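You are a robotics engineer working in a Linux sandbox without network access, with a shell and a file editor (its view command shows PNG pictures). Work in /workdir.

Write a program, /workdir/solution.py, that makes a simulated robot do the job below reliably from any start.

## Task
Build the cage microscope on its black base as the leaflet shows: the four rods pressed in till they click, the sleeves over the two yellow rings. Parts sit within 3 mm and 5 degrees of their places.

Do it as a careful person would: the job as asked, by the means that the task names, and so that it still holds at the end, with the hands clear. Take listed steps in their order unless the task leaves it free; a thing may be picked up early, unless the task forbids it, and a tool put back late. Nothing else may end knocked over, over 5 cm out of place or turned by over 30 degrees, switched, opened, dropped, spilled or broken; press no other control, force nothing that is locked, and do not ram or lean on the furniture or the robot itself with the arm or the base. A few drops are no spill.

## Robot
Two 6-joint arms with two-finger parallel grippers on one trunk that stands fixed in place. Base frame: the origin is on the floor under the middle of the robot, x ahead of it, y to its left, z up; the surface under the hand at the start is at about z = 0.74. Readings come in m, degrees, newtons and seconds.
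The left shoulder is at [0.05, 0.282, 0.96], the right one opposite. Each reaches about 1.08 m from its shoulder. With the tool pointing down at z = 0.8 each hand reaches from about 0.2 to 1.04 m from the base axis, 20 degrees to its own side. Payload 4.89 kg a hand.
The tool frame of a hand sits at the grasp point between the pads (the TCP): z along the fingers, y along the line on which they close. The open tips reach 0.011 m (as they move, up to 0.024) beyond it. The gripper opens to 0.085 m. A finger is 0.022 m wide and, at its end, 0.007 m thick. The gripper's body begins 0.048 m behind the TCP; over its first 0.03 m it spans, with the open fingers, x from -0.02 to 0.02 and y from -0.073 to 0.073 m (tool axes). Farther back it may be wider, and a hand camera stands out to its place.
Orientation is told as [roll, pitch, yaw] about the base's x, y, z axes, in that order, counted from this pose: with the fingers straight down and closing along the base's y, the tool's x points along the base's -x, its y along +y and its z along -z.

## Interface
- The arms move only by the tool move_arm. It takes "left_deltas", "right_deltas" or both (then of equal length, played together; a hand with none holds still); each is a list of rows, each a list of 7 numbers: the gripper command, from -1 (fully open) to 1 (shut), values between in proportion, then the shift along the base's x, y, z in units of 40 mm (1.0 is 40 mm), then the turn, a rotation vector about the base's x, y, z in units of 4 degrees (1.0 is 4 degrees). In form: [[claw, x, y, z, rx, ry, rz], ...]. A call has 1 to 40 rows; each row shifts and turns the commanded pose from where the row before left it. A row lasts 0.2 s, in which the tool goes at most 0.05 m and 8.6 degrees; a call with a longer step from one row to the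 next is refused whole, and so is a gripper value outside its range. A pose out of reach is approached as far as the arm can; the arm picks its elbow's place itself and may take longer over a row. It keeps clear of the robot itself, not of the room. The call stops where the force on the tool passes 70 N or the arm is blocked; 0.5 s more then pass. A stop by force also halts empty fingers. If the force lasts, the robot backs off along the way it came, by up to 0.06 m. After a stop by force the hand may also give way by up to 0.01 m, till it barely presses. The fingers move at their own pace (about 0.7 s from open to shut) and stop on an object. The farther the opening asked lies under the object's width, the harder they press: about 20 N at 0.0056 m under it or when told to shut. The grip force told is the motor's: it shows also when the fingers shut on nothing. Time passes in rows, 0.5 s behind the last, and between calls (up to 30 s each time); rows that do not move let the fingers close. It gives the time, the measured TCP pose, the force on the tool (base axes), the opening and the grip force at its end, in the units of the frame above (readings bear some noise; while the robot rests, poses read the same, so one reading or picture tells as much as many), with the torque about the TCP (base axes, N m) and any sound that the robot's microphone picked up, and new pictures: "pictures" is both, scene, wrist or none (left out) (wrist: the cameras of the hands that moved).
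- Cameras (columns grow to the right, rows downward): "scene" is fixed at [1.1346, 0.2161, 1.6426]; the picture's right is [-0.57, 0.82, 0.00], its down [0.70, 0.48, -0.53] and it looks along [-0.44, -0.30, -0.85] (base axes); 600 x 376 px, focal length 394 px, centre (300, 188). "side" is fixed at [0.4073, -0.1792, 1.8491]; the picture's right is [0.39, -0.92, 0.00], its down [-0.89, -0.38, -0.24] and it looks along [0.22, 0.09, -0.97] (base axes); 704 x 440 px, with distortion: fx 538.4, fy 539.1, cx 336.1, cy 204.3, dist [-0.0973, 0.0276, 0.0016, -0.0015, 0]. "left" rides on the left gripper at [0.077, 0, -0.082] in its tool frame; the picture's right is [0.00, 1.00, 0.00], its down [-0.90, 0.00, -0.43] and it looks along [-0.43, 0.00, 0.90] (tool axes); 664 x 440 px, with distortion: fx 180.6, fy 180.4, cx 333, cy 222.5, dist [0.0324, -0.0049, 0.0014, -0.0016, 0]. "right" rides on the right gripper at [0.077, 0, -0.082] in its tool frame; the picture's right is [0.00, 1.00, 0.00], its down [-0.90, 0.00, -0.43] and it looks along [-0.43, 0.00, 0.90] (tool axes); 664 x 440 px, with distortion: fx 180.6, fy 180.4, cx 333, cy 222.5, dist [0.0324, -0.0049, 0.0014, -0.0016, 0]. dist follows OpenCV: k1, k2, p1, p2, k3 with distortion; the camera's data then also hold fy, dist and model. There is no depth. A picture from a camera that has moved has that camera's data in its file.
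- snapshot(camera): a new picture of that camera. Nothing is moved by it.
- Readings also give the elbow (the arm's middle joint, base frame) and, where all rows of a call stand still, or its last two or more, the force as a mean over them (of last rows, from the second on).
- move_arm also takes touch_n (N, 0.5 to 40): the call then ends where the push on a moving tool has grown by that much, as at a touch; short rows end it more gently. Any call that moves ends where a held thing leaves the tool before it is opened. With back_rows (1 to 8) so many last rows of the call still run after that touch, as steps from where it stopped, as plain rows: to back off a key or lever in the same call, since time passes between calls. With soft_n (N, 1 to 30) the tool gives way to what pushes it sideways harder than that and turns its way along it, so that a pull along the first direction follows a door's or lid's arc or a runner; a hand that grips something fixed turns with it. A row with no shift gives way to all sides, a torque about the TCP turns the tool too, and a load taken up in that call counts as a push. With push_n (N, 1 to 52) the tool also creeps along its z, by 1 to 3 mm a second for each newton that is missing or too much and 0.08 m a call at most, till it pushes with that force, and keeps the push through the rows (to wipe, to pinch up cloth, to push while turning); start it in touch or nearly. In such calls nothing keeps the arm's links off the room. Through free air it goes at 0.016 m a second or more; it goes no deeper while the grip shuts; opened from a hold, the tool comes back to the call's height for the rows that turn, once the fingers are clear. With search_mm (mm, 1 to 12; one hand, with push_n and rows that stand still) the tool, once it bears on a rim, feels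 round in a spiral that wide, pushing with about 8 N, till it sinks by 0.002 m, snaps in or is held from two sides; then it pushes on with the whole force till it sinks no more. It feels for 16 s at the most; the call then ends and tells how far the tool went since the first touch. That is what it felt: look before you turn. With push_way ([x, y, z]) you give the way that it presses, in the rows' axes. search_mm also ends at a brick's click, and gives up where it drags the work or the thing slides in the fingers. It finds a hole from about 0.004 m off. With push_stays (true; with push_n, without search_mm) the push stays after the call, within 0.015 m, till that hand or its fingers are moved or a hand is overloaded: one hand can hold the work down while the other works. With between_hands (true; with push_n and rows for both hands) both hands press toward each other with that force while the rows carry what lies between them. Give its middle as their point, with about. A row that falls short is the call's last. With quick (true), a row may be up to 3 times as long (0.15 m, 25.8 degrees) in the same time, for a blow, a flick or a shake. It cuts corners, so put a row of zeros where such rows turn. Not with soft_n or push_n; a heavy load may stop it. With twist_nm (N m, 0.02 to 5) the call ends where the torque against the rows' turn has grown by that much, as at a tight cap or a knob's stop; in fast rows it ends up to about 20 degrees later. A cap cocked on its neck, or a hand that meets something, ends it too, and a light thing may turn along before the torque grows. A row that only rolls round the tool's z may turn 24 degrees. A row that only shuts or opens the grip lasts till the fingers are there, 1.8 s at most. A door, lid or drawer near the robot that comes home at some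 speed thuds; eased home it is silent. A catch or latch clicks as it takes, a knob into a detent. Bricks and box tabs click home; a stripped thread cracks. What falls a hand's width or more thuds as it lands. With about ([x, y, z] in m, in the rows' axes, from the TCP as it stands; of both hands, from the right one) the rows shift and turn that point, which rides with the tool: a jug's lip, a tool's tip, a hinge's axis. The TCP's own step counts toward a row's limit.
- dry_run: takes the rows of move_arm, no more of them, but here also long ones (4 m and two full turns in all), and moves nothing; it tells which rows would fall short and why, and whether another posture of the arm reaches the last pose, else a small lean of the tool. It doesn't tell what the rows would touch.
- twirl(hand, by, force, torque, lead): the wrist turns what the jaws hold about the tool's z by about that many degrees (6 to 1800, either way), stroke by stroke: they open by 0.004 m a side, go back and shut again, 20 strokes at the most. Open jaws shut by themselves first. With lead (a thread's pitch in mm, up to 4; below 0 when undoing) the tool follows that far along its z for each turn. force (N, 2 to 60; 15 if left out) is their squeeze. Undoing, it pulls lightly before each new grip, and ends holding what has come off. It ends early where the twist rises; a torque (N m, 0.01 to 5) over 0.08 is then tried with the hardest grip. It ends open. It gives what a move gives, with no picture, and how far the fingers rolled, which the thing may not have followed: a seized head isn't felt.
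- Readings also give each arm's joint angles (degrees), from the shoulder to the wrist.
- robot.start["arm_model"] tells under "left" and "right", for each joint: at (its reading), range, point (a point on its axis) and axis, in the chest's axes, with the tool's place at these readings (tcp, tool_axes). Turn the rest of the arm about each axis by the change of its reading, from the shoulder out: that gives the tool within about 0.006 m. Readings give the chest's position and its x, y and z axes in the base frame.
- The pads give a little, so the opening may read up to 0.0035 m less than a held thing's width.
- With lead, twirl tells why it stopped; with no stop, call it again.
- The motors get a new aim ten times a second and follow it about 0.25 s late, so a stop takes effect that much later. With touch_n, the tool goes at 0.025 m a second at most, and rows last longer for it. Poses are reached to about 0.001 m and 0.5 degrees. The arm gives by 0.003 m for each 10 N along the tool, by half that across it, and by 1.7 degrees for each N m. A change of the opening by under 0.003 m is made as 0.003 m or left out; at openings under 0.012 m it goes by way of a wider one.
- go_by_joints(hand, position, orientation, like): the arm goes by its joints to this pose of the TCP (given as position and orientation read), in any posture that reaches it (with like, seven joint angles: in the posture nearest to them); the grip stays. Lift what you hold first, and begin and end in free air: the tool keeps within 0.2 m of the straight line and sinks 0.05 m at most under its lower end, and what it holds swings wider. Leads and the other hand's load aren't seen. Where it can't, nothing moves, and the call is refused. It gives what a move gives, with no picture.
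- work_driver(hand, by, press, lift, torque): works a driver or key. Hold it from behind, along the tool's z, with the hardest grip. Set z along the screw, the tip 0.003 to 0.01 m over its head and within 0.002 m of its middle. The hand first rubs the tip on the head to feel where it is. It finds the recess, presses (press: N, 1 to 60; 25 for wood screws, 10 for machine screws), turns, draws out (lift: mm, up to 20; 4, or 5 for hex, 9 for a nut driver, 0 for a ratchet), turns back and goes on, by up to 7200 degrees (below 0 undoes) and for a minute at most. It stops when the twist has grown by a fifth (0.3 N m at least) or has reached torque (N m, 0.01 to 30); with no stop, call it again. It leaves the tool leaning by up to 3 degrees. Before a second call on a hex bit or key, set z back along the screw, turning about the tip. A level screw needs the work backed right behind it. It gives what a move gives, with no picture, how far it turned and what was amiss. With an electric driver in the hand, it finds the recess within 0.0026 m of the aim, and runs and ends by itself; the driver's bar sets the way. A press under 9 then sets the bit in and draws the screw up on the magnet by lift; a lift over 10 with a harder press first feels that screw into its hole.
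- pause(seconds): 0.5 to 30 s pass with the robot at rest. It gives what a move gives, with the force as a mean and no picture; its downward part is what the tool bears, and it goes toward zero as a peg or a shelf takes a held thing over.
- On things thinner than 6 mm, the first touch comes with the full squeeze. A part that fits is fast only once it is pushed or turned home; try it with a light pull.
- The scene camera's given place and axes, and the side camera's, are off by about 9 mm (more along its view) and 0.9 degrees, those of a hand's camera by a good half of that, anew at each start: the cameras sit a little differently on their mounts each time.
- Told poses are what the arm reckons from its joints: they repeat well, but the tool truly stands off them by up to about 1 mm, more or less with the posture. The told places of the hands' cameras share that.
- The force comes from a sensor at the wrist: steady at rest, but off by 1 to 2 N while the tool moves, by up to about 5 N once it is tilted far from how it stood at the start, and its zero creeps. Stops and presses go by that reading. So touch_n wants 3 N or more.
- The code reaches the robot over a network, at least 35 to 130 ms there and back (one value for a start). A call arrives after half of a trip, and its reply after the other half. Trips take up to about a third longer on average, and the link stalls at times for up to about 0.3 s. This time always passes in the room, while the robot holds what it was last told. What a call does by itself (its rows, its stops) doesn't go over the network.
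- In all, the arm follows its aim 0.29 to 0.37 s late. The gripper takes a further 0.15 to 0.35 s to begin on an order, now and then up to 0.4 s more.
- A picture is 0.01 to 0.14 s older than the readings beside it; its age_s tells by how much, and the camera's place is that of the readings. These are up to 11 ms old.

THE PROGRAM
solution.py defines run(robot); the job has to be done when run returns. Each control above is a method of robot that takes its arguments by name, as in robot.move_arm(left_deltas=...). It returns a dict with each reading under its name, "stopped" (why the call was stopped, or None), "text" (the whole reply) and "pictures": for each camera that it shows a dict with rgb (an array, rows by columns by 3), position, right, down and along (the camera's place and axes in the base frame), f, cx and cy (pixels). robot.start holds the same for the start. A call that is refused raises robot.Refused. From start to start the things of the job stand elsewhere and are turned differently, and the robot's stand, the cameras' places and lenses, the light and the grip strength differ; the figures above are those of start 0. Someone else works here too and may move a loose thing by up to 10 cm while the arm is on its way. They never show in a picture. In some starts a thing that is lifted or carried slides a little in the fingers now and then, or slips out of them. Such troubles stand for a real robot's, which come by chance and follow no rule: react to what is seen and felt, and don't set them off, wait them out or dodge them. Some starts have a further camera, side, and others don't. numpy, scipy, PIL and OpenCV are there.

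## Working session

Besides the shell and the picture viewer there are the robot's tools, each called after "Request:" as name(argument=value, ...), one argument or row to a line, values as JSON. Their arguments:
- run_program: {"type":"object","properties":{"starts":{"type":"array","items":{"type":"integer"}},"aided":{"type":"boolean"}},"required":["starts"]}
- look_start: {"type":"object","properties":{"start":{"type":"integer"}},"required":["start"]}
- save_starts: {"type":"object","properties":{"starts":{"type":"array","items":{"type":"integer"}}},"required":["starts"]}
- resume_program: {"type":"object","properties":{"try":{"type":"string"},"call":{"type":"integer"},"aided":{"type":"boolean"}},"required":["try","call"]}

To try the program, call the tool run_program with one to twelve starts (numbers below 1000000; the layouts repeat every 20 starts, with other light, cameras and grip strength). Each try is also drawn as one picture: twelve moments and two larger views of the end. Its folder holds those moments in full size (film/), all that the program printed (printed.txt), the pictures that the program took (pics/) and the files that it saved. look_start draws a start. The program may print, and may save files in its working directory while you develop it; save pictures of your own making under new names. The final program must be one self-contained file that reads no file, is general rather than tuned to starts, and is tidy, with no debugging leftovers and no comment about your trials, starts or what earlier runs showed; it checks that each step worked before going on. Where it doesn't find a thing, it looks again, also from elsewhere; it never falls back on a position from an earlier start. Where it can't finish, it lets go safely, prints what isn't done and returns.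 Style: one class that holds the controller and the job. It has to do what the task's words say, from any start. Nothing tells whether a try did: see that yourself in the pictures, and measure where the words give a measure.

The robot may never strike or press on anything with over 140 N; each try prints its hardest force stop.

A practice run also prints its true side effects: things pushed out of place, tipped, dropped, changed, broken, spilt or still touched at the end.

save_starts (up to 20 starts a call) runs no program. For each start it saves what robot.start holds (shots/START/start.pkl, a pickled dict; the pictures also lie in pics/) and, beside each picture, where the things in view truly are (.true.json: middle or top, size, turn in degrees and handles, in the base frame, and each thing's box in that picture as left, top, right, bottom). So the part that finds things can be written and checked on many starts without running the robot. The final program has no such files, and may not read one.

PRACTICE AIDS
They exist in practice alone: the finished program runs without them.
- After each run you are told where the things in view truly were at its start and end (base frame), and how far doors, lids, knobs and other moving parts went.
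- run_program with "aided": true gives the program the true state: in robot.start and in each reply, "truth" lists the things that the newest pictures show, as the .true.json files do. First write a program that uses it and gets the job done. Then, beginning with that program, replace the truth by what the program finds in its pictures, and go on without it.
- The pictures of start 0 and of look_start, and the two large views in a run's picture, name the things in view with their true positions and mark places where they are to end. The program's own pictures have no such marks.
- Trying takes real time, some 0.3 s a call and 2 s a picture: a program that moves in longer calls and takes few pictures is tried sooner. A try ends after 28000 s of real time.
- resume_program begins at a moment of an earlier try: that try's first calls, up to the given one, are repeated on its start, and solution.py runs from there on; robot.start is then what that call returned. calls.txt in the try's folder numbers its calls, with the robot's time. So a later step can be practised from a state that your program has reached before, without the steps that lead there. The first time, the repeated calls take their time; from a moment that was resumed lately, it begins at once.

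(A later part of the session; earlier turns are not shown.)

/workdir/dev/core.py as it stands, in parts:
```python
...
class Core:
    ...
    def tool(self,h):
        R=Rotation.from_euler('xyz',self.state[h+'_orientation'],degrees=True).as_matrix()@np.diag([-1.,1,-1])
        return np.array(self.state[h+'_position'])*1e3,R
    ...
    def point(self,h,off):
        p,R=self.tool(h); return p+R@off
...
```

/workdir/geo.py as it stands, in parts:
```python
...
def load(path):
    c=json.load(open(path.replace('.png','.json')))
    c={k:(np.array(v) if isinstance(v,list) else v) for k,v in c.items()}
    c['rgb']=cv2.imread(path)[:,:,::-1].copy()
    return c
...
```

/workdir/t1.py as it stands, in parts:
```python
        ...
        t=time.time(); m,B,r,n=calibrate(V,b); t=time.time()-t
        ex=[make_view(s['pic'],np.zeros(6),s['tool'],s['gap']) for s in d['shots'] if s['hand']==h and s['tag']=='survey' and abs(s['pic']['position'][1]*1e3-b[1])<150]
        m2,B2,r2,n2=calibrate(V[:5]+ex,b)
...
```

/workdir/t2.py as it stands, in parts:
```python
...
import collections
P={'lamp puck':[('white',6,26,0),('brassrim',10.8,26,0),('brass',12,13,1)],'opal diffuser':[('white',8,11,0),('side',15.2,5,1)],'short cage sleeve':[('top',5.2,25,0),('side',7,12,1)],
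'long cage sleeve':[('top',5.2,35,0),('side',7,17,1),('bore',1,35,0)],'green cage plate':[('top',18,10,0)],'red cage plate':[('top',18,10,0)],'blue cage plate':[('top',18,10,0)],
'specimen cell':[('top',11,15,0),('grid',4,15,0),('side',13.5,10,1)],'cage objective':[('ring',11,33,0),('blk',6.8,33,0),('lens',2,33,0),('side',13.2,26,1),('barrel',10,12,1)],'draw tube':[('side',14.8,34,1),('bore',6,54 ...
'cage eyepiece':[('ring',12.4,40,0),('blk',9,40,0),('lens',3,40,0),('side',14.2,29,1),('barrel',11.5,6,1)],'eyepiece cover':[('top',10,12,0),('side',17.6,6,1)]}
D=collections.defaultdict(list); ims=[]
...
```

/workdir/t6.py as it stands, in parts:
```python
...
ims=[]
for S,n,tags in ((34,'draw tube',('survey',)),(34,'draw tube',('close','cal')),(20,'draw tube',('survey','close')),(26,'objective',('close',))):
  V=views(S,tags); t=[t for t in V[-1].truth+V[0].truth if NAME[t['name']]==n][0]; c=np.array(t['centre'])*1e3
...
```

```bash
cd /workdir; cat > dev/vis.py <<'E'
"""Builds the cage microscope of the leaflet on its black base.

Lengths are in mm and angles in degrees. A tool pose is (x, y, z, yaw, pitch); a thing's pose is
(x, y, z, heading) of the middle of its foot. Things are found by fitting their outlines to the
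wrist cameras' pictures, and every fit between two parts is finished by touch.
"""
from functools import lru_cache
from itertools import product
from types import SimpleNamespace as Record

import cv2
import numpy as np
from scipy.optimize import least_squares
from scipy.spatial.transform import Rotation

TABLE, DECK, ROD_TOP = 740.0, 760.0, 880.0
LOOSE_TOP = TABLE + 54
PALM = 48
BAY = np.array([[-218, -490], [146, 535]])  # the free table top round the base; the leaflet stands behind it
PARKED = {'left': (450, 420, 1030, 0, 0), 'right': (450, -420, 1030, 0, 0)}

MIDDLE = (0, 0)
RINGS = [(20, -20), (-20, 20)]
ROD_HOLES = [(20, -20), (20, 20), (-20, -20), (-20, 20)]
RACK_HOLES = [(-67.5, 0), (-22.5, 0), (22.5, 0), (67.5, 0)]
RACK_TOP, RACK_FLOOR = TABLE + 36, TABLE + 6

# The leaflet: part, place on the base, and the heights of its foot over the deck where it enters and where it sits.
STEPS = [Record(name=name, place=place, rim=DECK + rim, seat=DECK + seat) for name, places, rim, seat in (
    ('lamp', [MIDDLE], 0, -15), ('diffuser', [MIDDLE], 11, 2.5), ('rod', ROD_HOLES, 0, -14),
    ('short sleeve', RINGS, 120, 0), ('green plate', [MIDDLE], 120, 25), ('cell', [MIDDLE], 35, 29),
    ('short sleeve', RINGS, 120, 35), ('red plate', [MIDDLE], 120, 60), ('objective', [MIDDLE], 70, 49),
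    ('long sleeve', RINGS, 120, 70), ('blue plate', [MIDDLE], 120, 105), ('draw tube', [MIDDLE], 115, 101),
    ('eyepiece', [MIDDLE], 155, 137), ('cover', [MIDDLE], 177, 168)) for place in places]

# Ranges of log brightness, redness and blueness, all relative to the table.
COLOURS = {
    'black': ((-5, -0.10, -0.10), (-0.85, 0.06, 0.25)),
    'slate': ((-5, -0.20, 0.05), (-0.50, 0.02, 0.60)),
    'grey': ((-0.55, -0.08, 0.09), (0.60, 0.00, 0.21)),
    'white': ((0.18, -0.09, 0.09), (1.00, 0.00, 0.22)),
    'steel': ((-0.80, -0.06, -0.20), (-0.30, 0.05, 0.20)),
    'brass': ((-0.90, 0.10, -0.70), (0.30, 0.30, -0.33)),
    'wood': ((-0.80, 0.10, -0.42), (0.05, 0.24, -0.15)),
    'orange': ((-0.90, 0.34, -0.85), (0.10, 0.66, -0.42)),
    'red': ((-1.20, 0.45, -0.55), (0.00, 1.40, -0.10)),
    'green': ((-1.30, -0.75, -0.30), (-0.10, -0.28, 0.10)),
    'blue': ((-1.20, -0.40, 0.50), (0.05, -0.14, 1.10)),
    'purple': ((-1.00, 0.07, 0.25), (0.00, 0.30, 0.70)),
}
COLOUR_SLACK = np.array([0.25, 0.06, 0.07])
NO_COLOUR = np.full((2, 3), 9)


# ---------------------------------------------------------------- geometry

def spin(yaw, pitch=0.0):
    return Rotation.from_euler('yz', [pitch, yaw], degrees=True).as_matrix()


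def tool_axes(yaw, pitch=0.0):
    return spin(yaw, pitch) * [-1, 1, -1]


def turn_between(first, second):
    return Rotation.from_matrix(second @ first.T).as_rotvec(degrees=True)


def apart(first, second):
    return np.linalg.norm(np.asarray(first)[..., :2] - np.asarray(second)[..., :2], axis=-1)


def lattice(*ranges):
    return np.stack(np.meshgrid(*ranges, indexing='ij'), -1)


def level_grid(low, high, step, z):
    return lattice(np.arange(low[0], high[0], step), np.arange(low[1], high[1], step), [z])[:, :, 0]


def circle(radius, middle=MIDDLE, corners=36):
    angle = np.arange(corners) * 2 * np.pi / corners
    return np.c_[np.cos(angle), np.sin(angle)] * radius + middle


def rectangle(length, width):
    corners = np.array([[1, -1], [1, 1], [-1, 1], [-1, -1], [1, -1]]) * [length / 2, width / 2]
    return np.vstack([np.linspace(a, b, int(np.abs(b - a).max() / 3), endpoint=False)
                      for a, b in zip(corners, corners[1:])])


def raised(flat, z=0.0):
    return np.c_[flat, np.full(len(flat), z)]


def placed(points, poses):
    """Points (n, 3) carried to each of the poses."""
    poses = np.atleast_2d(poses)
    flat = (points[:, 0] + 1j * points[:, 1]) * np.exp(1j * np.radians(poses[:, 3:]))
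    return np.stack([flat.real, flat.imag, np.broadcast_to(points[:, 2], flat.shape)], -1) + poses[:, None, :3]


def spot_on(pose, place):
    return placed(raised([place]), pose)[0, 0, :2]


def climb(score, best, span, rounds, steps=7):
    """Coarse-to-fine grid search for the pose with the highest score."""
    for _ in range(rounds):
        offsets = lattice(*(np.linspace(-s, s, steps) if s else [0] for s in span))
        trials = best + offsets.reshape(-1, len(span))
        values = score(trials)
        best, span, steps = trials[values.argmax()], np.array(span) * 2.4 / (steps - 1), 7
    return best, values.max()


# ---------------------------------------------------------------- the hand's shape

def tip_reach(gap):
    """How far the finger tips stand out beyond the TCP."""
    return np.sqrt(57.5 ** 2 - (gap / 2 - 5.5) ** 2) - 33


def hand_blocks(gap):
    """The hand in its tool frame, as blocks of eight corners: fingers, palm, camera and wrist."""
    tip, inner = tip_reach(gap), gap / 2
    finger = [[(11, inner, inner + 7.5, tip), (11, inner, inner + 13, tip - 6)],
              [(11, inner, inner + 13, tip - 6), (11, inner, inner + 13, tip - 32)],
              [(14, inner, inner + 24, tip - 30), (19.5, 5, 56 + inner * 0.45, -PALM)]]
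    blocks = [[(x, side * y, z) for half, near, far, z in ends for x in (-half, half) for y in (near, far)]
              for ends in finger for side in (-1, 1)]
    for xs, ys, zs in (((-20, 20), (-73, 73), (-PALM, -84)), ((-57, 100), (-46, 46), (-84, -130)),
                       ((-48, 48), (-48, 48), (-130, -280))):
        blocks.append([(x, y, z) for z in zs for x in xs for y in ys])
    return np.array(blocks, float)


@lru_cache
def hand_points(gap):
    """Points all over the hand's surface."""
    points = []
    for block in hand_blocks(gap).reshape(-1, 2, 2, 2, 3):
        shares = [np.linspace((1, 0), (0, 1), int(np.abs(np.diff(block, axis=k)).max() / 6) + 2) for k in range(3)]
        solid = np.einsum('ai,bj,ck,ijkx->abcx', *shares, block)
        points += [solid.take((0, -1), axis=k).reshape(-1, 3) for k in range(3)]
    return np.vstack(points)


# ---------------------------------------------------------------- the things' shapes

def prism(outline, bottom, top, side=None, face=None):
    """One piece of a shape; with no height it is a mark on a face. A number as outline is a diameter."""
    outline = circle(outline / 2, corners=12 + 4 * int(outline / 4)) if np.isscalar(outline) else outline
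    return Record(outline=outline, bottom=bottom, top=top, side=side, face=face or side, solid=top > bottom)


def mark(outline, height, colour=None):
    return prism(outline, height, height, colour)


def kind(width, height, bite, shape, period=0, droop=None):
    """A kind of thing, held by its top bite mm. It looks the same every period degrees, or is round.

    One that can lie on its side has a droop: the angle by which its axis then slopes down to its foot.
    """
    rests = {'upright': (np.eye(3), np.zeros(3))}
    if droop is not None:
        axes = spin(0, 90 - droop)
        lowest = min(axes[2] @ (piece.outline[:, 0].max(), 0, piece.bottom) for piece in shape)
        rests['lying'] = axes, np.array([-axes[0, 2] * height / 2, 0, -lowest])
    return Record(width=width, height=height, bite=bite, shape=shape, period=period, droop=droop, rests=rests)


def plate(colour):
    holes = [mark(circle(3.3, hole, 12), 10) for hole in ROD_HOLES]
    return kind(54, 10, 8, [prism(rectangle(54, 54), 0, 10, colour), mark(20.3, 10)] + holes, period=90)


def sleeve(height, side, face):
    return kind(14, height, 15, [prism(14, 0, height - 0.6, side, face), mark(6.5, height - 0.6)], droop=0)


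KINDS = {
    'base': kind(110, 20, 0, [prism(rectangle(110, 110), 0, 20), prism(rectangle(24, 152), 0, 6)]),
    'rack': kind(30, 36, 0, [prism(rectangle(175, 30), 0, 35.7, 'wood')], period=180),
    'stand': kind(40, 18, 0, [prism(rectangle(158, 40), 0, 18, 'wood')], period=180),
    'rod': kind(6, 134, 65, [prism(6, 120, 133.2), mark(4.4, 134)]),
    'lamp': kind(24, 26, 9, [prism(24, 0, 26, 'brass'), mark(17.4, 26, 'white'), mark(5.2, 26)], droop=0),
    'diffuser': kind(30.5, 11, 9, [prism(30.5, 0, 10.2, None, 'white')]),
    'short sleeve': sleeve(25, 'black', 'slate'),
    'long sleeve': sleeve(35, 'brass', 'brass'),
    'green plate': plate('green'),
    'red plate': plate('red'),
    'blue plate': plate('blue'),
    'cell': kind(26.7, 15, 4.5, [prism(26.7, 6, 15, 'purple'), mark(16.2, 15, 'white')]),
    'objective': kind(26.3, 33, 11, [prism(26.3, 20, 33, 'steel', 'grey'), prism(20, 0, 20, 'steel'),
                                     mark(17.6, 33, 'slate'), mark(10, 33)], droop=10),
    'draw tube': kind(29.7, 54, 22, [prism(29.7, 14, 53.3, 'black', 'slate'), prism(20, 0, 14, 'black'),
                                     mark(23.2, 53.3)], droop=0),
    'eyepiece': kind(28.3, 40, 19, [prism(28.3, 18, 40, 'grey'), prism(23, 0, 18, 'steel'),
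                                    mark(21.8, 40, 'slate'), mark(14.8, 40)], droop=0),
    'cover': kind(35.3, 12, 10, [prism(35.3, 0, 11.1, 'orange')]),
}


def thing(name, pose, rest='upright', loose=True, score=1.0):
    return Record(name=name, kind=KINDS[name], pose=np.array(pose, float), rest=rest, loose=loose, score=score)


def points_of(item, points, pose=None):
    """Points of a thing's own frame in the room."""
    axes, origin = item.kind.rests[item.rest]
    return placed(np.reshape(points, (-1, 3)) @ axes.T + origin, item.pose if pose is None else pose)[0]


def corners_of(piece):
    return np.vstack([raised(piece.outline, piece.bottom), raised(piece.outline, piece.top)])


# ---------------------------------------------------------------- pictures

def project(view, points):
    local = (points - view.origin) @ view.axes.T
    x, y = np.moveaxis(np.clip(local[..., :2] / np.maximum(local[..., 2:], 1.0), -2.2, 2.2), -1, 0)
    k1, k2, p1, p2, k3 = view.dist[:5]
    r2 = x * x + y * y
    radial = 1 + r2 * (k1 + r2 * (k2 + r2 * k3))
    bent = np.stack([x * radial + 2 * p1 * x * y + p2 * (r2 + 2 * x * x),
                     y * radial + 2 * p2 * x * y + p1 * (r2 + 2 * y * y)], -1)
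    return bent * view.focal + view.centre


def sample(image, pixels):
    return cv2.remap(image, np.asarray(pixels, np.float32), None, cv2.INTER_LINEAR)


def mounted(view, mount):
    """The view with its camera shifted and turned on its mount."""
    origin, axes = view.told
    turn = Rotation.from_rotvec(mount[3:], degrees=True).as_matrix()
    return Record(**{**vars(view), 'origin': origin + mount[:3] @ axes, 'axes': turn.T @ axes})


def make_view(picture, mount, tool, gap, middle):
    """A picture with its camera, the pixels that the hand leaves clear, and its colours relative to the table."""
    told = np.array(picture['position']) * 1e3, np.array([picture[k] for k in ('right', 'down', 'along')])
    view = mounted(Record(
        told=told, focal=np.array([picture['f'], picture.get('fy', picture['f'])]),
        centre=np.array([picture['cx'], picture['cy']]), dist=picture.get('dist', np.zeros(5)),
        rgb=np.asarray(picture['rgb'], np.float32) + 6), mount)

    clear = np.ones(view.rgb.shape[:2], np.float32)
    for block in hand_blocks(gap)[:7]:
        hull = cv2.convexHull(project(view, tool[0] + block @ tool[1].T).round().astype(np.int32))
        cv2.fillConvexPoly(clear, hull, 0)
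    view.clear = cv2.erode(clear, np.ones((3, 3)))

    pixels = project(view, level_grid(*(BAY + middle[:2]), 8, TABLE))
    on_table = sample(view.rgb, pixels)[sample(view.clear, pixels) > 0.99]
    table = np.median(on_table if len(on_table) else view.rgb[view.clear > 0], axis=0)
    small = cv2.resize(view.rgb / table, None, fx=0.25, fy=0.25, interpolation=cv2.INTER_AREA)
    level = small.mean(-1, keepdims=True)
    plain = (np.abs(small / level - 1).max(-1, keepdims=True) < 0.06) & (np.abs(np.log(level)) < 0.3)
    weight = cv2.GaussianBlur(plain.astype(np.float32), (0, 0), 8)[..., None]
    light = (cv2.GaussianBlur(small * plain, (0, 0), 8) + 0.02) / (weight + 0.02)
    ratio = view.rgb / table / cv2.resize(light, clear.shape[::-1])
    red, green, blue = np.moveaxis(ratio, -1, 0) / (ratio.mean(-1) + 0.1)
    view.tint = np.dstack([np.log(ratio.mean(-1)), red - green, blue - (red + green) / 2])
    view.soft = cv2.GaussianBlur(np.sqrt(ratio), (0, 0), 0.7)
    return view


def likeness(tint, low, high):
    excess = np.maximum(low - tint, tint - high) / COLOUR_SLACK
    return np.clip(1 - excess.max(-1), 0, 1)


# ---------------------------------------------------------------- the base and the cameras' mounts

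def find_base(view):
    """The pose at which the view is most like a dark square with two bright rings, and how like."""
    grid = level_grid((350, -450), (1050, 400), 2.0, DECK)
    seen = sample(view.rgb[..., :2].min(-1), project(view, grid))
    results = []
    for heading in range(-20, 21, 2):
        local = level_grid((-70, -70), (71, 71), 2.0, 0) @ spin(heading)
        pattern = 0.5 * (np.abs(local).max(-1) > 55) + sum(np.abs(apart(local, ring) - 8.3) < 1.8 for ring in RINGS)
        match = cv2.matchTemplate(seen, cv2.GaussianBlur(pattern.astype(np.float32), (0, 0), 0.8), cv2.TM_CCOEFF_NORMED)
        results.append((np.r_[grid[35:-35, 35:-35].reshape(-1, 3)[match.argmax()], heading], match.max()))
    return max(results, key=lambda result: result[1])


def find_rings(view, base):
    """The pixels of the two yellow rings' middles, or None unless both rings show whole."""
    yellow = cv2.GaussianBlur(view.rgb[..., :2].min(-1) - view.rgb[..., 2], (0, 0), 1.0)

    def yellowness(middles):
        points = raised(np.vstack([circle(r, middle) for middle in middles for r in (7.3, 8.3, 9.3)]))
        return lambda poses: sample(yellow, project(view, placed(points, poses))).mean(1)

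    base, _ = climb(yellowness(RINGS), base, (24, 24, 0, 0), 1, steps=33)
    middles = []
    for ring in RINGS:
        pose, level = climb(yellowness([MIDDLE]), np.r_[spot_on(base, ring), DECK, 0], (3, 3, 0, 0), 5)
        along = sample(yellow * view.clear, project(view, placed(raised(circle(8.3)), pose)))
        if level < 25 or along.min() < 0.4 * level:
            return None
        middles.append(project(view, pose[:3]))
    return middles


def calibrate(views, base):
    """The camera's mount and the base's pose that best explain the rings in all views, and the misfit in pixels."""
    seen = [(view, pixels) for view in views if (pixels := find_rings(view, base)) is not None]

    def misfit(x):
        middles = placed(raised(RINGS, 0.2), np.r_[x[6:8], DECK, x[8]])[0]
        return np.concatenate([(project(mounted(view, x[:6]), middles) - pixels).ravel() for view, pixels in seen]
                              + [x[:6] / 60])

    result = least_squares(misfit, np.r_[np.zeros(6), base[[0, 1, 3]]], loss='soft_l1', f_scale=0.3)
    spread = np.sqrt(np.mean(result.fun ** 2)) if len(seen) >= 5 else np.inf
    return result.x[:6], np.r_[result.x[6:8], DECK, result.x[8]], spread


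# ---------------------------------------------------------------- fitting shapes to pictures

def prism_edges(piece, eye):
    """The edges of a prism that show from the eye: both ends, the colour within, whether outline, whether crisp."""
    start, stop = piece.outline, np.roll(piece.outline, -1, 0)
    facing = (((stop - start) @ [[0, -1], [1, 0]] * (eye[:2] - start)).sum(1) > 0) & piece.solid
    faces = [(piece.top, eye[2] > piece.top, piece.face)]
    if piece.solid:
        faces.append((piece.bottom, eye[2] < piece.bottom, piece.side))
    rims = [((*a, z), (*b, z), colour if shown else piece.side, shown != near, z == piece.top)
            for z, shown, colour in faces for a, b, near in zip(start, stop, facing) if shown or near]
    levels = np.linspace(piece.bottom, piece.top, int((piece.top - piece.bottom) / 3) + 2)
    flanks = [((*corner, a), (*corner, b), piece.side, True, True)
              for corner in start[facing != np.roll(facing, 1)] for a, b in zip(levels, levels[1:])]
    return rims + flanks


def contour(view, item, pose):
    """The edges of a thing as the view has them: middles, outward normals, colours within and weights."""
    shape, (axes, origin) = item.kind.shape, item.kind.rests[item.rest]
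    eye = axes.T @ (spin(pose[3]).T @ (view.origin - pose[:3]) - origin)
    edges = [(k, *edge) for k, piece in enumerate(shape) for edge in prism_edges(piece, eye)]
    owner, start, stop, colour, outlines, crisp = (np.array(column) for column in zip(*edges))
    cores = np.array([corners_of(piece).mean(0) for piece in shape])
    first, last, core = (project(view, points_of(item, points, pose)) for points in (start, stop, cores[owner]))
    middle, length = (first + last) / 2, apart(first, last) + 1e-6
    normal = (last - first) @ [[0, -1], [1, 0]] / length[:, None]
    normal *= np.sign((normal * (middle - core)).sum(1))[:, None]
    length *= sample(view.clear, [middle])[0] > 0.99
    solids = [k for k, piece in enumerate(shape) if piece.solid]
    for k in solids:
        rim = (owner == k) & outlines
        covered = ((middle[:, None] - middle[rim]) * normal[rim]).sum(-1).max(1, initial=-1) < 0
        length[covered & (owner != k) & np.isin(owner, solids)] = 0
    low, high = np.moveaxis([COLOURS.get(name, NO_COLOUR) for name in colour], 1, 0)
    return Record(view=view, points=(start + stop) / 2 @ axes.T + origin, normal=normal, low=low, high=high,
                  coloured=length * outlines * (low != NO_COLOUR[0]).all(1), crisp=length * crisp)


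def colour_score(contours, poses):
    """The share of the contours that has the right colour inside and another one outside."""
    total = 0
    for c in contours:
        pixels = project(c.view, placed(c.points, poses))
        inner, outer = (likeness(sample(c.view.tint, pixels + d * c.normal), c.low, c.high) for d in (-1.5, 2.5))
        total = total + (inner - outer) @ c.coloured
    return total / (sum(c.coloured.sum() for c in contours) + 10)


def edge_score(contours, poses):
    """The mean step of colour across the contours."""
    total = 0
    for c in contours:
        pixels = project(c.view, placed(c.points, poses))
        step = sample(c.view.soft, pixels + 0.6 * c.normal) - sample(c.view.soft, pixels - 0.6 * c.normal)
        total = total + np.linalg.norm(step, axis=-1) ** 0.7 @ c.crisp
    return total / (sum(c.crisp.sum() for c in contours) + 10)


def fit(views, item, score, span, rounds, steps=7):
    """The thing moved, by span at most, to where it scores best in the views."""
    contours = [contour(view, item, item.pose) for view in views]
    pose, value = climb(lambda poses: score(contours, poses), item.pose, span, rounds, steps)
    return thing(item.name, pose, item.rest, item.loose, value)


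def has_heading(item):
    return item.rest == 'lying' or item.kind.period > 0


def fit_roughly(views, item, reach):
    """The thing's best place by colour within reach of where it is, at any heading."""
    period = 360 if item.rest == 'lying' else item.kind.period
    tries = [fit(views, thing(item.name, np.r_[item.pose[:3], heading], item.rest), colour_score,
                 (reach, reach, 0, 0), 1, 2 * int(reach / 3) + 1) for heading in range(0, period or 1, 18)]
    return fit(views, max(tries, key=lambda t: t.score), colour_score, (4, 4, 0, 10 * has_heading(item)), 3)


def fit_finely(views, item):
    return fit(views, item, edge_score, (2, 2, 0, 3 * has_heading(item)), 4)


def nearest_views(views, point, count):
    around = [point[:3] + raised(circle(20))]
    shown = [view for view in views if sample(view.clear, project(view, np.array(around))).mean() > 0.7]
    return sorted(shown, key=lambda view: np.linalg.norm((view.origin - point[:3]) * [1, 1, 0.5]))[:count]


def colour_spots(views, grid, free, colours, blur):
    """The free spots of a level grid where the views agree on a patch of these colours, the clearest first."""
    votes, voters = 0, 1e-12
    for view in views:
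        pixels = project(view, grid)
        weight = sample(view.clear, pixels) / np.linalg.norm(grid - view.origin, axis=-1) ** 3
        tint = sample(view.tint, pixels)
        votes = votes + weight * np.max([likeness(tint, *COLOURS[colour]) for colour in colours], axis=0)
        voters = voters + weight
    votes = votes / voters * free
    votes = cv2.GaussianBlur(votes, (0, 0), blur) - 0.5 * cv2.GaussianBlur(votes, (0, 0), 3 * blur)
    peaks = (votes > 0.15) & (votes == cv2.dilate(votes, np.ones((9, 9))))
    return grid[peaks][np.argsort(-votes[peaks])]


def sightings(views, name, low, high, is_free):
    """Every place on the table between the corners low and high where the views may show such a thing."""
    sought, spots = KINDS[name], []
    tops = {piece.face for piece in sought.shape} - {'steel'}
    bodies = {colour for piece in sought.shape if piece.solid for colour in (piece.side, piece.face)}
    for height, colours in ((sought.height, tops), (min(sought.width, sought.height) / 2, bodies)):
        grid = level_grid(low, high, 2.5, TABLE + height)
        blur = max(sought.width, np.ptp(sought.shape[0].outline[:, 0]) / 2) / 8
        for spot in colour_spots(views, grid, is_free(grid), colours - {None}, blur)[:8]:
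            if all(apart(spot, other) > 7 for other in spots):
                spots.append(spot)
    return [fit_roughly(near, thing(name, np.r_[spot[:2], TABLE, 0], rest), 30 if sought.period == 180 else 12)
            for spot in spots if (near := nearest_views(views, spot, 4)) for rest in sought.rests]
E
cat > ds.py <<'E'
import pickle,glob,numpy as np,cv2
import sys; sys.path.insert(0,'/workdir/dev')
np.set_printoptions(precision=2,suppress=True,linewidth=200)
import vis
def starts(): return sorted(int(f.split('start')[1].split('/')[0]) for f in glob.glob('/workdir/runs/01[78]_start*/data.pkl'))
def data(s): return pickle.load(open(glob.glob(f'/workdir/runs/01[78]_start{s}/data.pkl')[0],'rb'))
def views(S,tags=None):
    cals=pickle.load(open('/workdir/cals.pkl','rb')); out=[]
    for s in data(S)['shots']:
        if tags and s['tag'] not in tags: continue
        m,B=cals[S,s['hand']]; v=vis.make_view(s['pic'],m,s['tool'],s['gap'],B)
        v.truth=s['truth']; v.tag=s['tag']; v.hand=s['hand']; v.base=B; v.tool=s['tool']; out.append(v)
    return out
NAME={'lamp puck':'lamp','opal diffuser':'diffuser','short cage sleeve':'short sleeve','long cage sleeve':'long sleeve','green cage plate':'green plate','red cage plate':'red plate','blue cage plate':'blue plate','specimen cell':'cell','cage objective':'objective','draw tube':'draw tube','cage eyepiece':'eyepiece','eyepiece cover':'cover'}
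def overlay(v,item,half=40,S=4,dots=True):
    c=vis.contour(v,item,item.pose); px=vis.project(v,vis.placed(c.points,item.pose))[0]; m=px.mean(0).astype(int)-half
    im=np.pad(v.rgb-6,((400,400),(400,400),(0,0)))[m[1]+400:m[1]+400+2*half,m[0]+400:m[0]+400+2*half,::-1]
    im=cv2.resize((255*(im/255)**.8).astype(np.uint8),None,fx=S,fy=S,interpolation=cv2.INTER_CUBIC)
    for p,w,k in zip(px,c.coloured,c.crisp):
        if dots and (w or k): cv2.circle(im,tuple(((p-m+.5)*S-.5).round().astype(int)),1,(0,0,255) if w else (255,255,0),-1)
    return im[::-1,::-1].copy()
E
cat > t5.py <<'E'
from ds import *
from vis import *
import collections,time
cv2.setNumThreads(1)
N=[n for n in KINDS if n not in('base','rod')]
def one(S):
  V=views(S,('survey',)); B=V[0].base; T={(NAME[t['name']],tuple(t['centre'])):t for v in V for t in v.truth}
  s=data(S)['shots'][0]; fb=find_base(make_view(s['pic'],np.zeros(6),s['tool'],85,np.array([680,-80]))); print(S,fb[0]-B,round(fb[1],2),end='; ',flush=True)
  for n,c in (('rack',[-15,300]),('stand',[-25,-199])): T[n,tuple((B[:2]+c)/1e3)]=dict(tilt=0)
  def free(p):
    d=p[...,:2]-B[:2]
    return ~((np.abs(d)<[58,58]).all(-1)|((np.abs(d-[-15,300])<[90,17]).all(-1)|(np.abs(d-[-25,-200])<[22,81]).all(-1))&(n not in('rack','stand'))|(d[...,0]>146))
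  t0=time.time(); out=[]
  for n in N:
    F=sightings(V,n,*(B[:2]+BAY),free); true=[];false=[]
    for (m,c),t in T.items():
      if m==n:
        g=[f for f in F if np.linalg.norm(f.pose[:2]-np.array(c[:2])*1e3)<5 and (f.rest=='lying')==(t['tilt']>30)]
        if not g: print(S,n,np.array(c[:2])*1e3-B[:2],[(f.rest[0],(f.pose[:2]-np.array(c[:2])*1e3).round(),round(f.score,2)) for f in F if np.linalg.norm(f.pose[:2]-np.array(c[:2])*1e3)<60])
        true.append(max([f.score for f in g],default=-1)); F=[f for f in F if not any(f is x for x in g)]
    f=max(F,key=lambda f:f.score,default=None)
    if f: 
      on=min(T,key=lambda k:np.linalg.norm(f.pose[:2]-np.array(k[1][:2])*1e3)); dd=np.linalg.norm(f.pose[:2]-np.array(on[1][:2])*1e3)
    out.append((n,min(true),f.score if f else 0,(f.rest[0]+':'+(on[0] if dd<25 else str((f.pose[:2]-B[:2]).round()))) if f else ''))
  return S,time.time()-t0,out
if __name__=='__main__':
  from multiprocessing import Pool
  R=Pool(2).map(one,starts())
  print([round(r[1]) for r in R])
  for k,n in enumerate(N):
    tr=np.array([r[2][k][1] for r in R]); fa=np.array([r[2][k][2] for r in R]); i=(tr-fa).argmin()
    print(f'{n:13s} true',np.sort(tr)[[0,1,7]],'false',np.sort(fa)[[-1,-2,7]],R[fa.argmax()][2][k][3],'| worst',R[i][0],round(tr[i]-fa[i],2),R[i][2][k][3])
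E
export OMP_NUM_THREADS=1 OPENBLAS_NUM_THREADS=1; time python3 t5.py
```

```text
22 [ 0.74 -2.11  0.   -0.02] 0.83; 20 [-8.69  0.4   0.   -0.01] 0.8; 20 stand [ -25. -199.] [('u', array([ -0., -10.]), np.float64(0.88)), ('u', array([ -0., -10.]), np.float64(0.88))]
21 [ 2.89 -0.77  0.   -0.12] 0.84; 22 stand [ -25. -199.] [('u', array([ 0., -9.]), np.float64(0.88)), ('u', array([ 0., -9.]), np.float64(0.88))]
23 [ 0.25 -4.3   0.   -0.02] 0.86; 23 stand [ -25. -199.] [('u', array([ -0., -10.]), np.float64(0.88)), ('u', array([ -0., -10.]), np.float64(0.88))]
24 [ 2.8  -1.57  0.   -0.23] 0.76; 26 [  1.31 -12.34   0.    -0.02] 0.79; 24 stand [ -25. -199.] [('u', array([  1., -10.]), np.float64(0.88)), ('u', array([  1., -10.]), np.float64(0.88))]
25 [-4.94 -2.3   0.   -0.02] 0.81; 26 stand [ -25. -199.] [('u', array([ 0., -9.]), np.float64(0.88)), ('u', array([ 0., -9.]), np.float64(0.88))]
26 objective [  89.31 -342.34] [('u', array([45., 25.]), np.float64(0.11)), ('l', array([50., 25.]), np.float64(0.24))]
27 [-3.19 -0.84  0.   -0.08] 0.78; 25 stand [ -25. -199.] [('u', array([ -0., -10.]), np.float64(0.88)), ('u', array([ -0., -10.]), np.float64(0.88))]
25 short sleeve [119.06 281.7 ] []
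25 objective [-171.94 -115.3 ] [('u', array([52., 16.]), np.float64(0.33)), ('u', array([52., 16.]), np.float64(0.33)), ('l', array([53.,  9.]), np.float64(0.33))]
28 [ 0.76  0.8   0.   -0.05] 0.82; 27 stand [ -25. -199.] [('u', array([  0., -10.]), np.float64(0.87)), ('u', array([  0., -10.]), np.float64(0.87))]
27 short sleeve [ 65.81 341.16] []
30 [-4.42  4.22  0.    0.05] 0.85; 28 stand [ -25. -199.] [('u', array([  0., -10.]), np.float64(0.88)), ('u', array([  0., -10.]), np.float64(0.88))]
28 objective [-114.24 -136.2 ] []
29 [ 1.39 -0.12  0.   -0.03] 0.83; 30 stand [ -25. -199.] [('u', array([-0., -9.]), np.float64(0.87)), ('u', array([-0., -9.]), np.float64(0.87))]
31 [ 0.97 -3.88  0.   -0.01] 0.84; 29 stand [ -25. -199.] [('u', array([ -0., -10.]), np.float64(0.87)), ('u', array([ -0., -10.]), np.float64(0.87))]
32 [-8.7  -2.49  0.    0.03] 0.86; 32 stand [ -25. -199.] [('u', array([  0., -10.]), np.float64(0.88)), ('u', array([  0., -10.]), np.float64(0.88))]
32 short sleeve [  7.3  356.51] []
34 [ 0.63 -1.96  0.    0.06] 0.78; 34 stand [ -25. -199.] [('u', array([ 0., -9.]), np.float64(0.89)), ('u', array([ 0., -9.]), np.float64(0.89))]
34 short sleeve [ 35.63 343.04] []
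31 stand [ -25. -199.] [('u', array([ -0., -11.]), np.float64(0.85)), ('u', array([ -0., -11.]), np.float64(0.85))]
[35, 35, 35, 34, 35, 37, 40, 41, 34, 38, 35, 34, 31, 35]
rack          true [0.75 0.75 0.81] false [0.59 0.59 0.56] u:stand | worst 34 0.17 u:stand
stand         true [-1. -1. -1.] false [0.89 0.89 0.88] u:stand | worst 34 -1.89 u:stand
lamp          true [0.57 0.58 0.64] false [0.43 0.39 0.36] l:lamp | worst 31 0.21 l:[  -5. -489.]
diffuser      true [0.75 0.88 0.93] false [0.4  0.38 0.33] u:lamp | worst 24 0.43 u:[ 134. -184.]
short sleeve  true [-1.   -1.    0.81] false [0.62 0.61 0.59] l:short sleeve | worst 32 -1.6 l:[ 157. -305.]
long sleeve   true [0.58 0.6  0.72] false [0.6  0.53 0.47] l:long sleeve | worst 27 0.13 l:[  -8. -487.]
green plate   true [0.66 0.81 0.89] false [0 0 0]  | worst 32 0.66 
red plate     true [0.74 0.79 0.89] false [0.15 0.11 0.  ] u:cover | worst 28 0.69 u:cover
blue plate    true [0.77 0.78 0.87] false [0 0 0]  | worst 28 0.77 
cell          true [0.85 0.9  0.94] false [0.2  0.18 0.17] u:[138.  34.] | worst 26 0.68 u:[139.  34.]
objective     true [-1.   -1.    0.63] false [0.41 0.41 0.37] l:eyepiece | worst 26 -1.37 l:[ 158. -104.]
draw tube     true [0.65 0.73 0.85] false [0.46 0.46 0.41] l:draw tube | worst 34 0.28 l:[  92. -502.]
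eyepiece      true [0.71 0.73 0.76] false [0.43 0.42 0.39] l:[ 146. -328.] | worst 29 0.31 l:[-142.  548.]
cover         true [0.62 0.63 0.85] false [0 0 0]  | worst 27 0.62 
real	4m43.194s
user	8m22.685s
sys	0m0.887s
```

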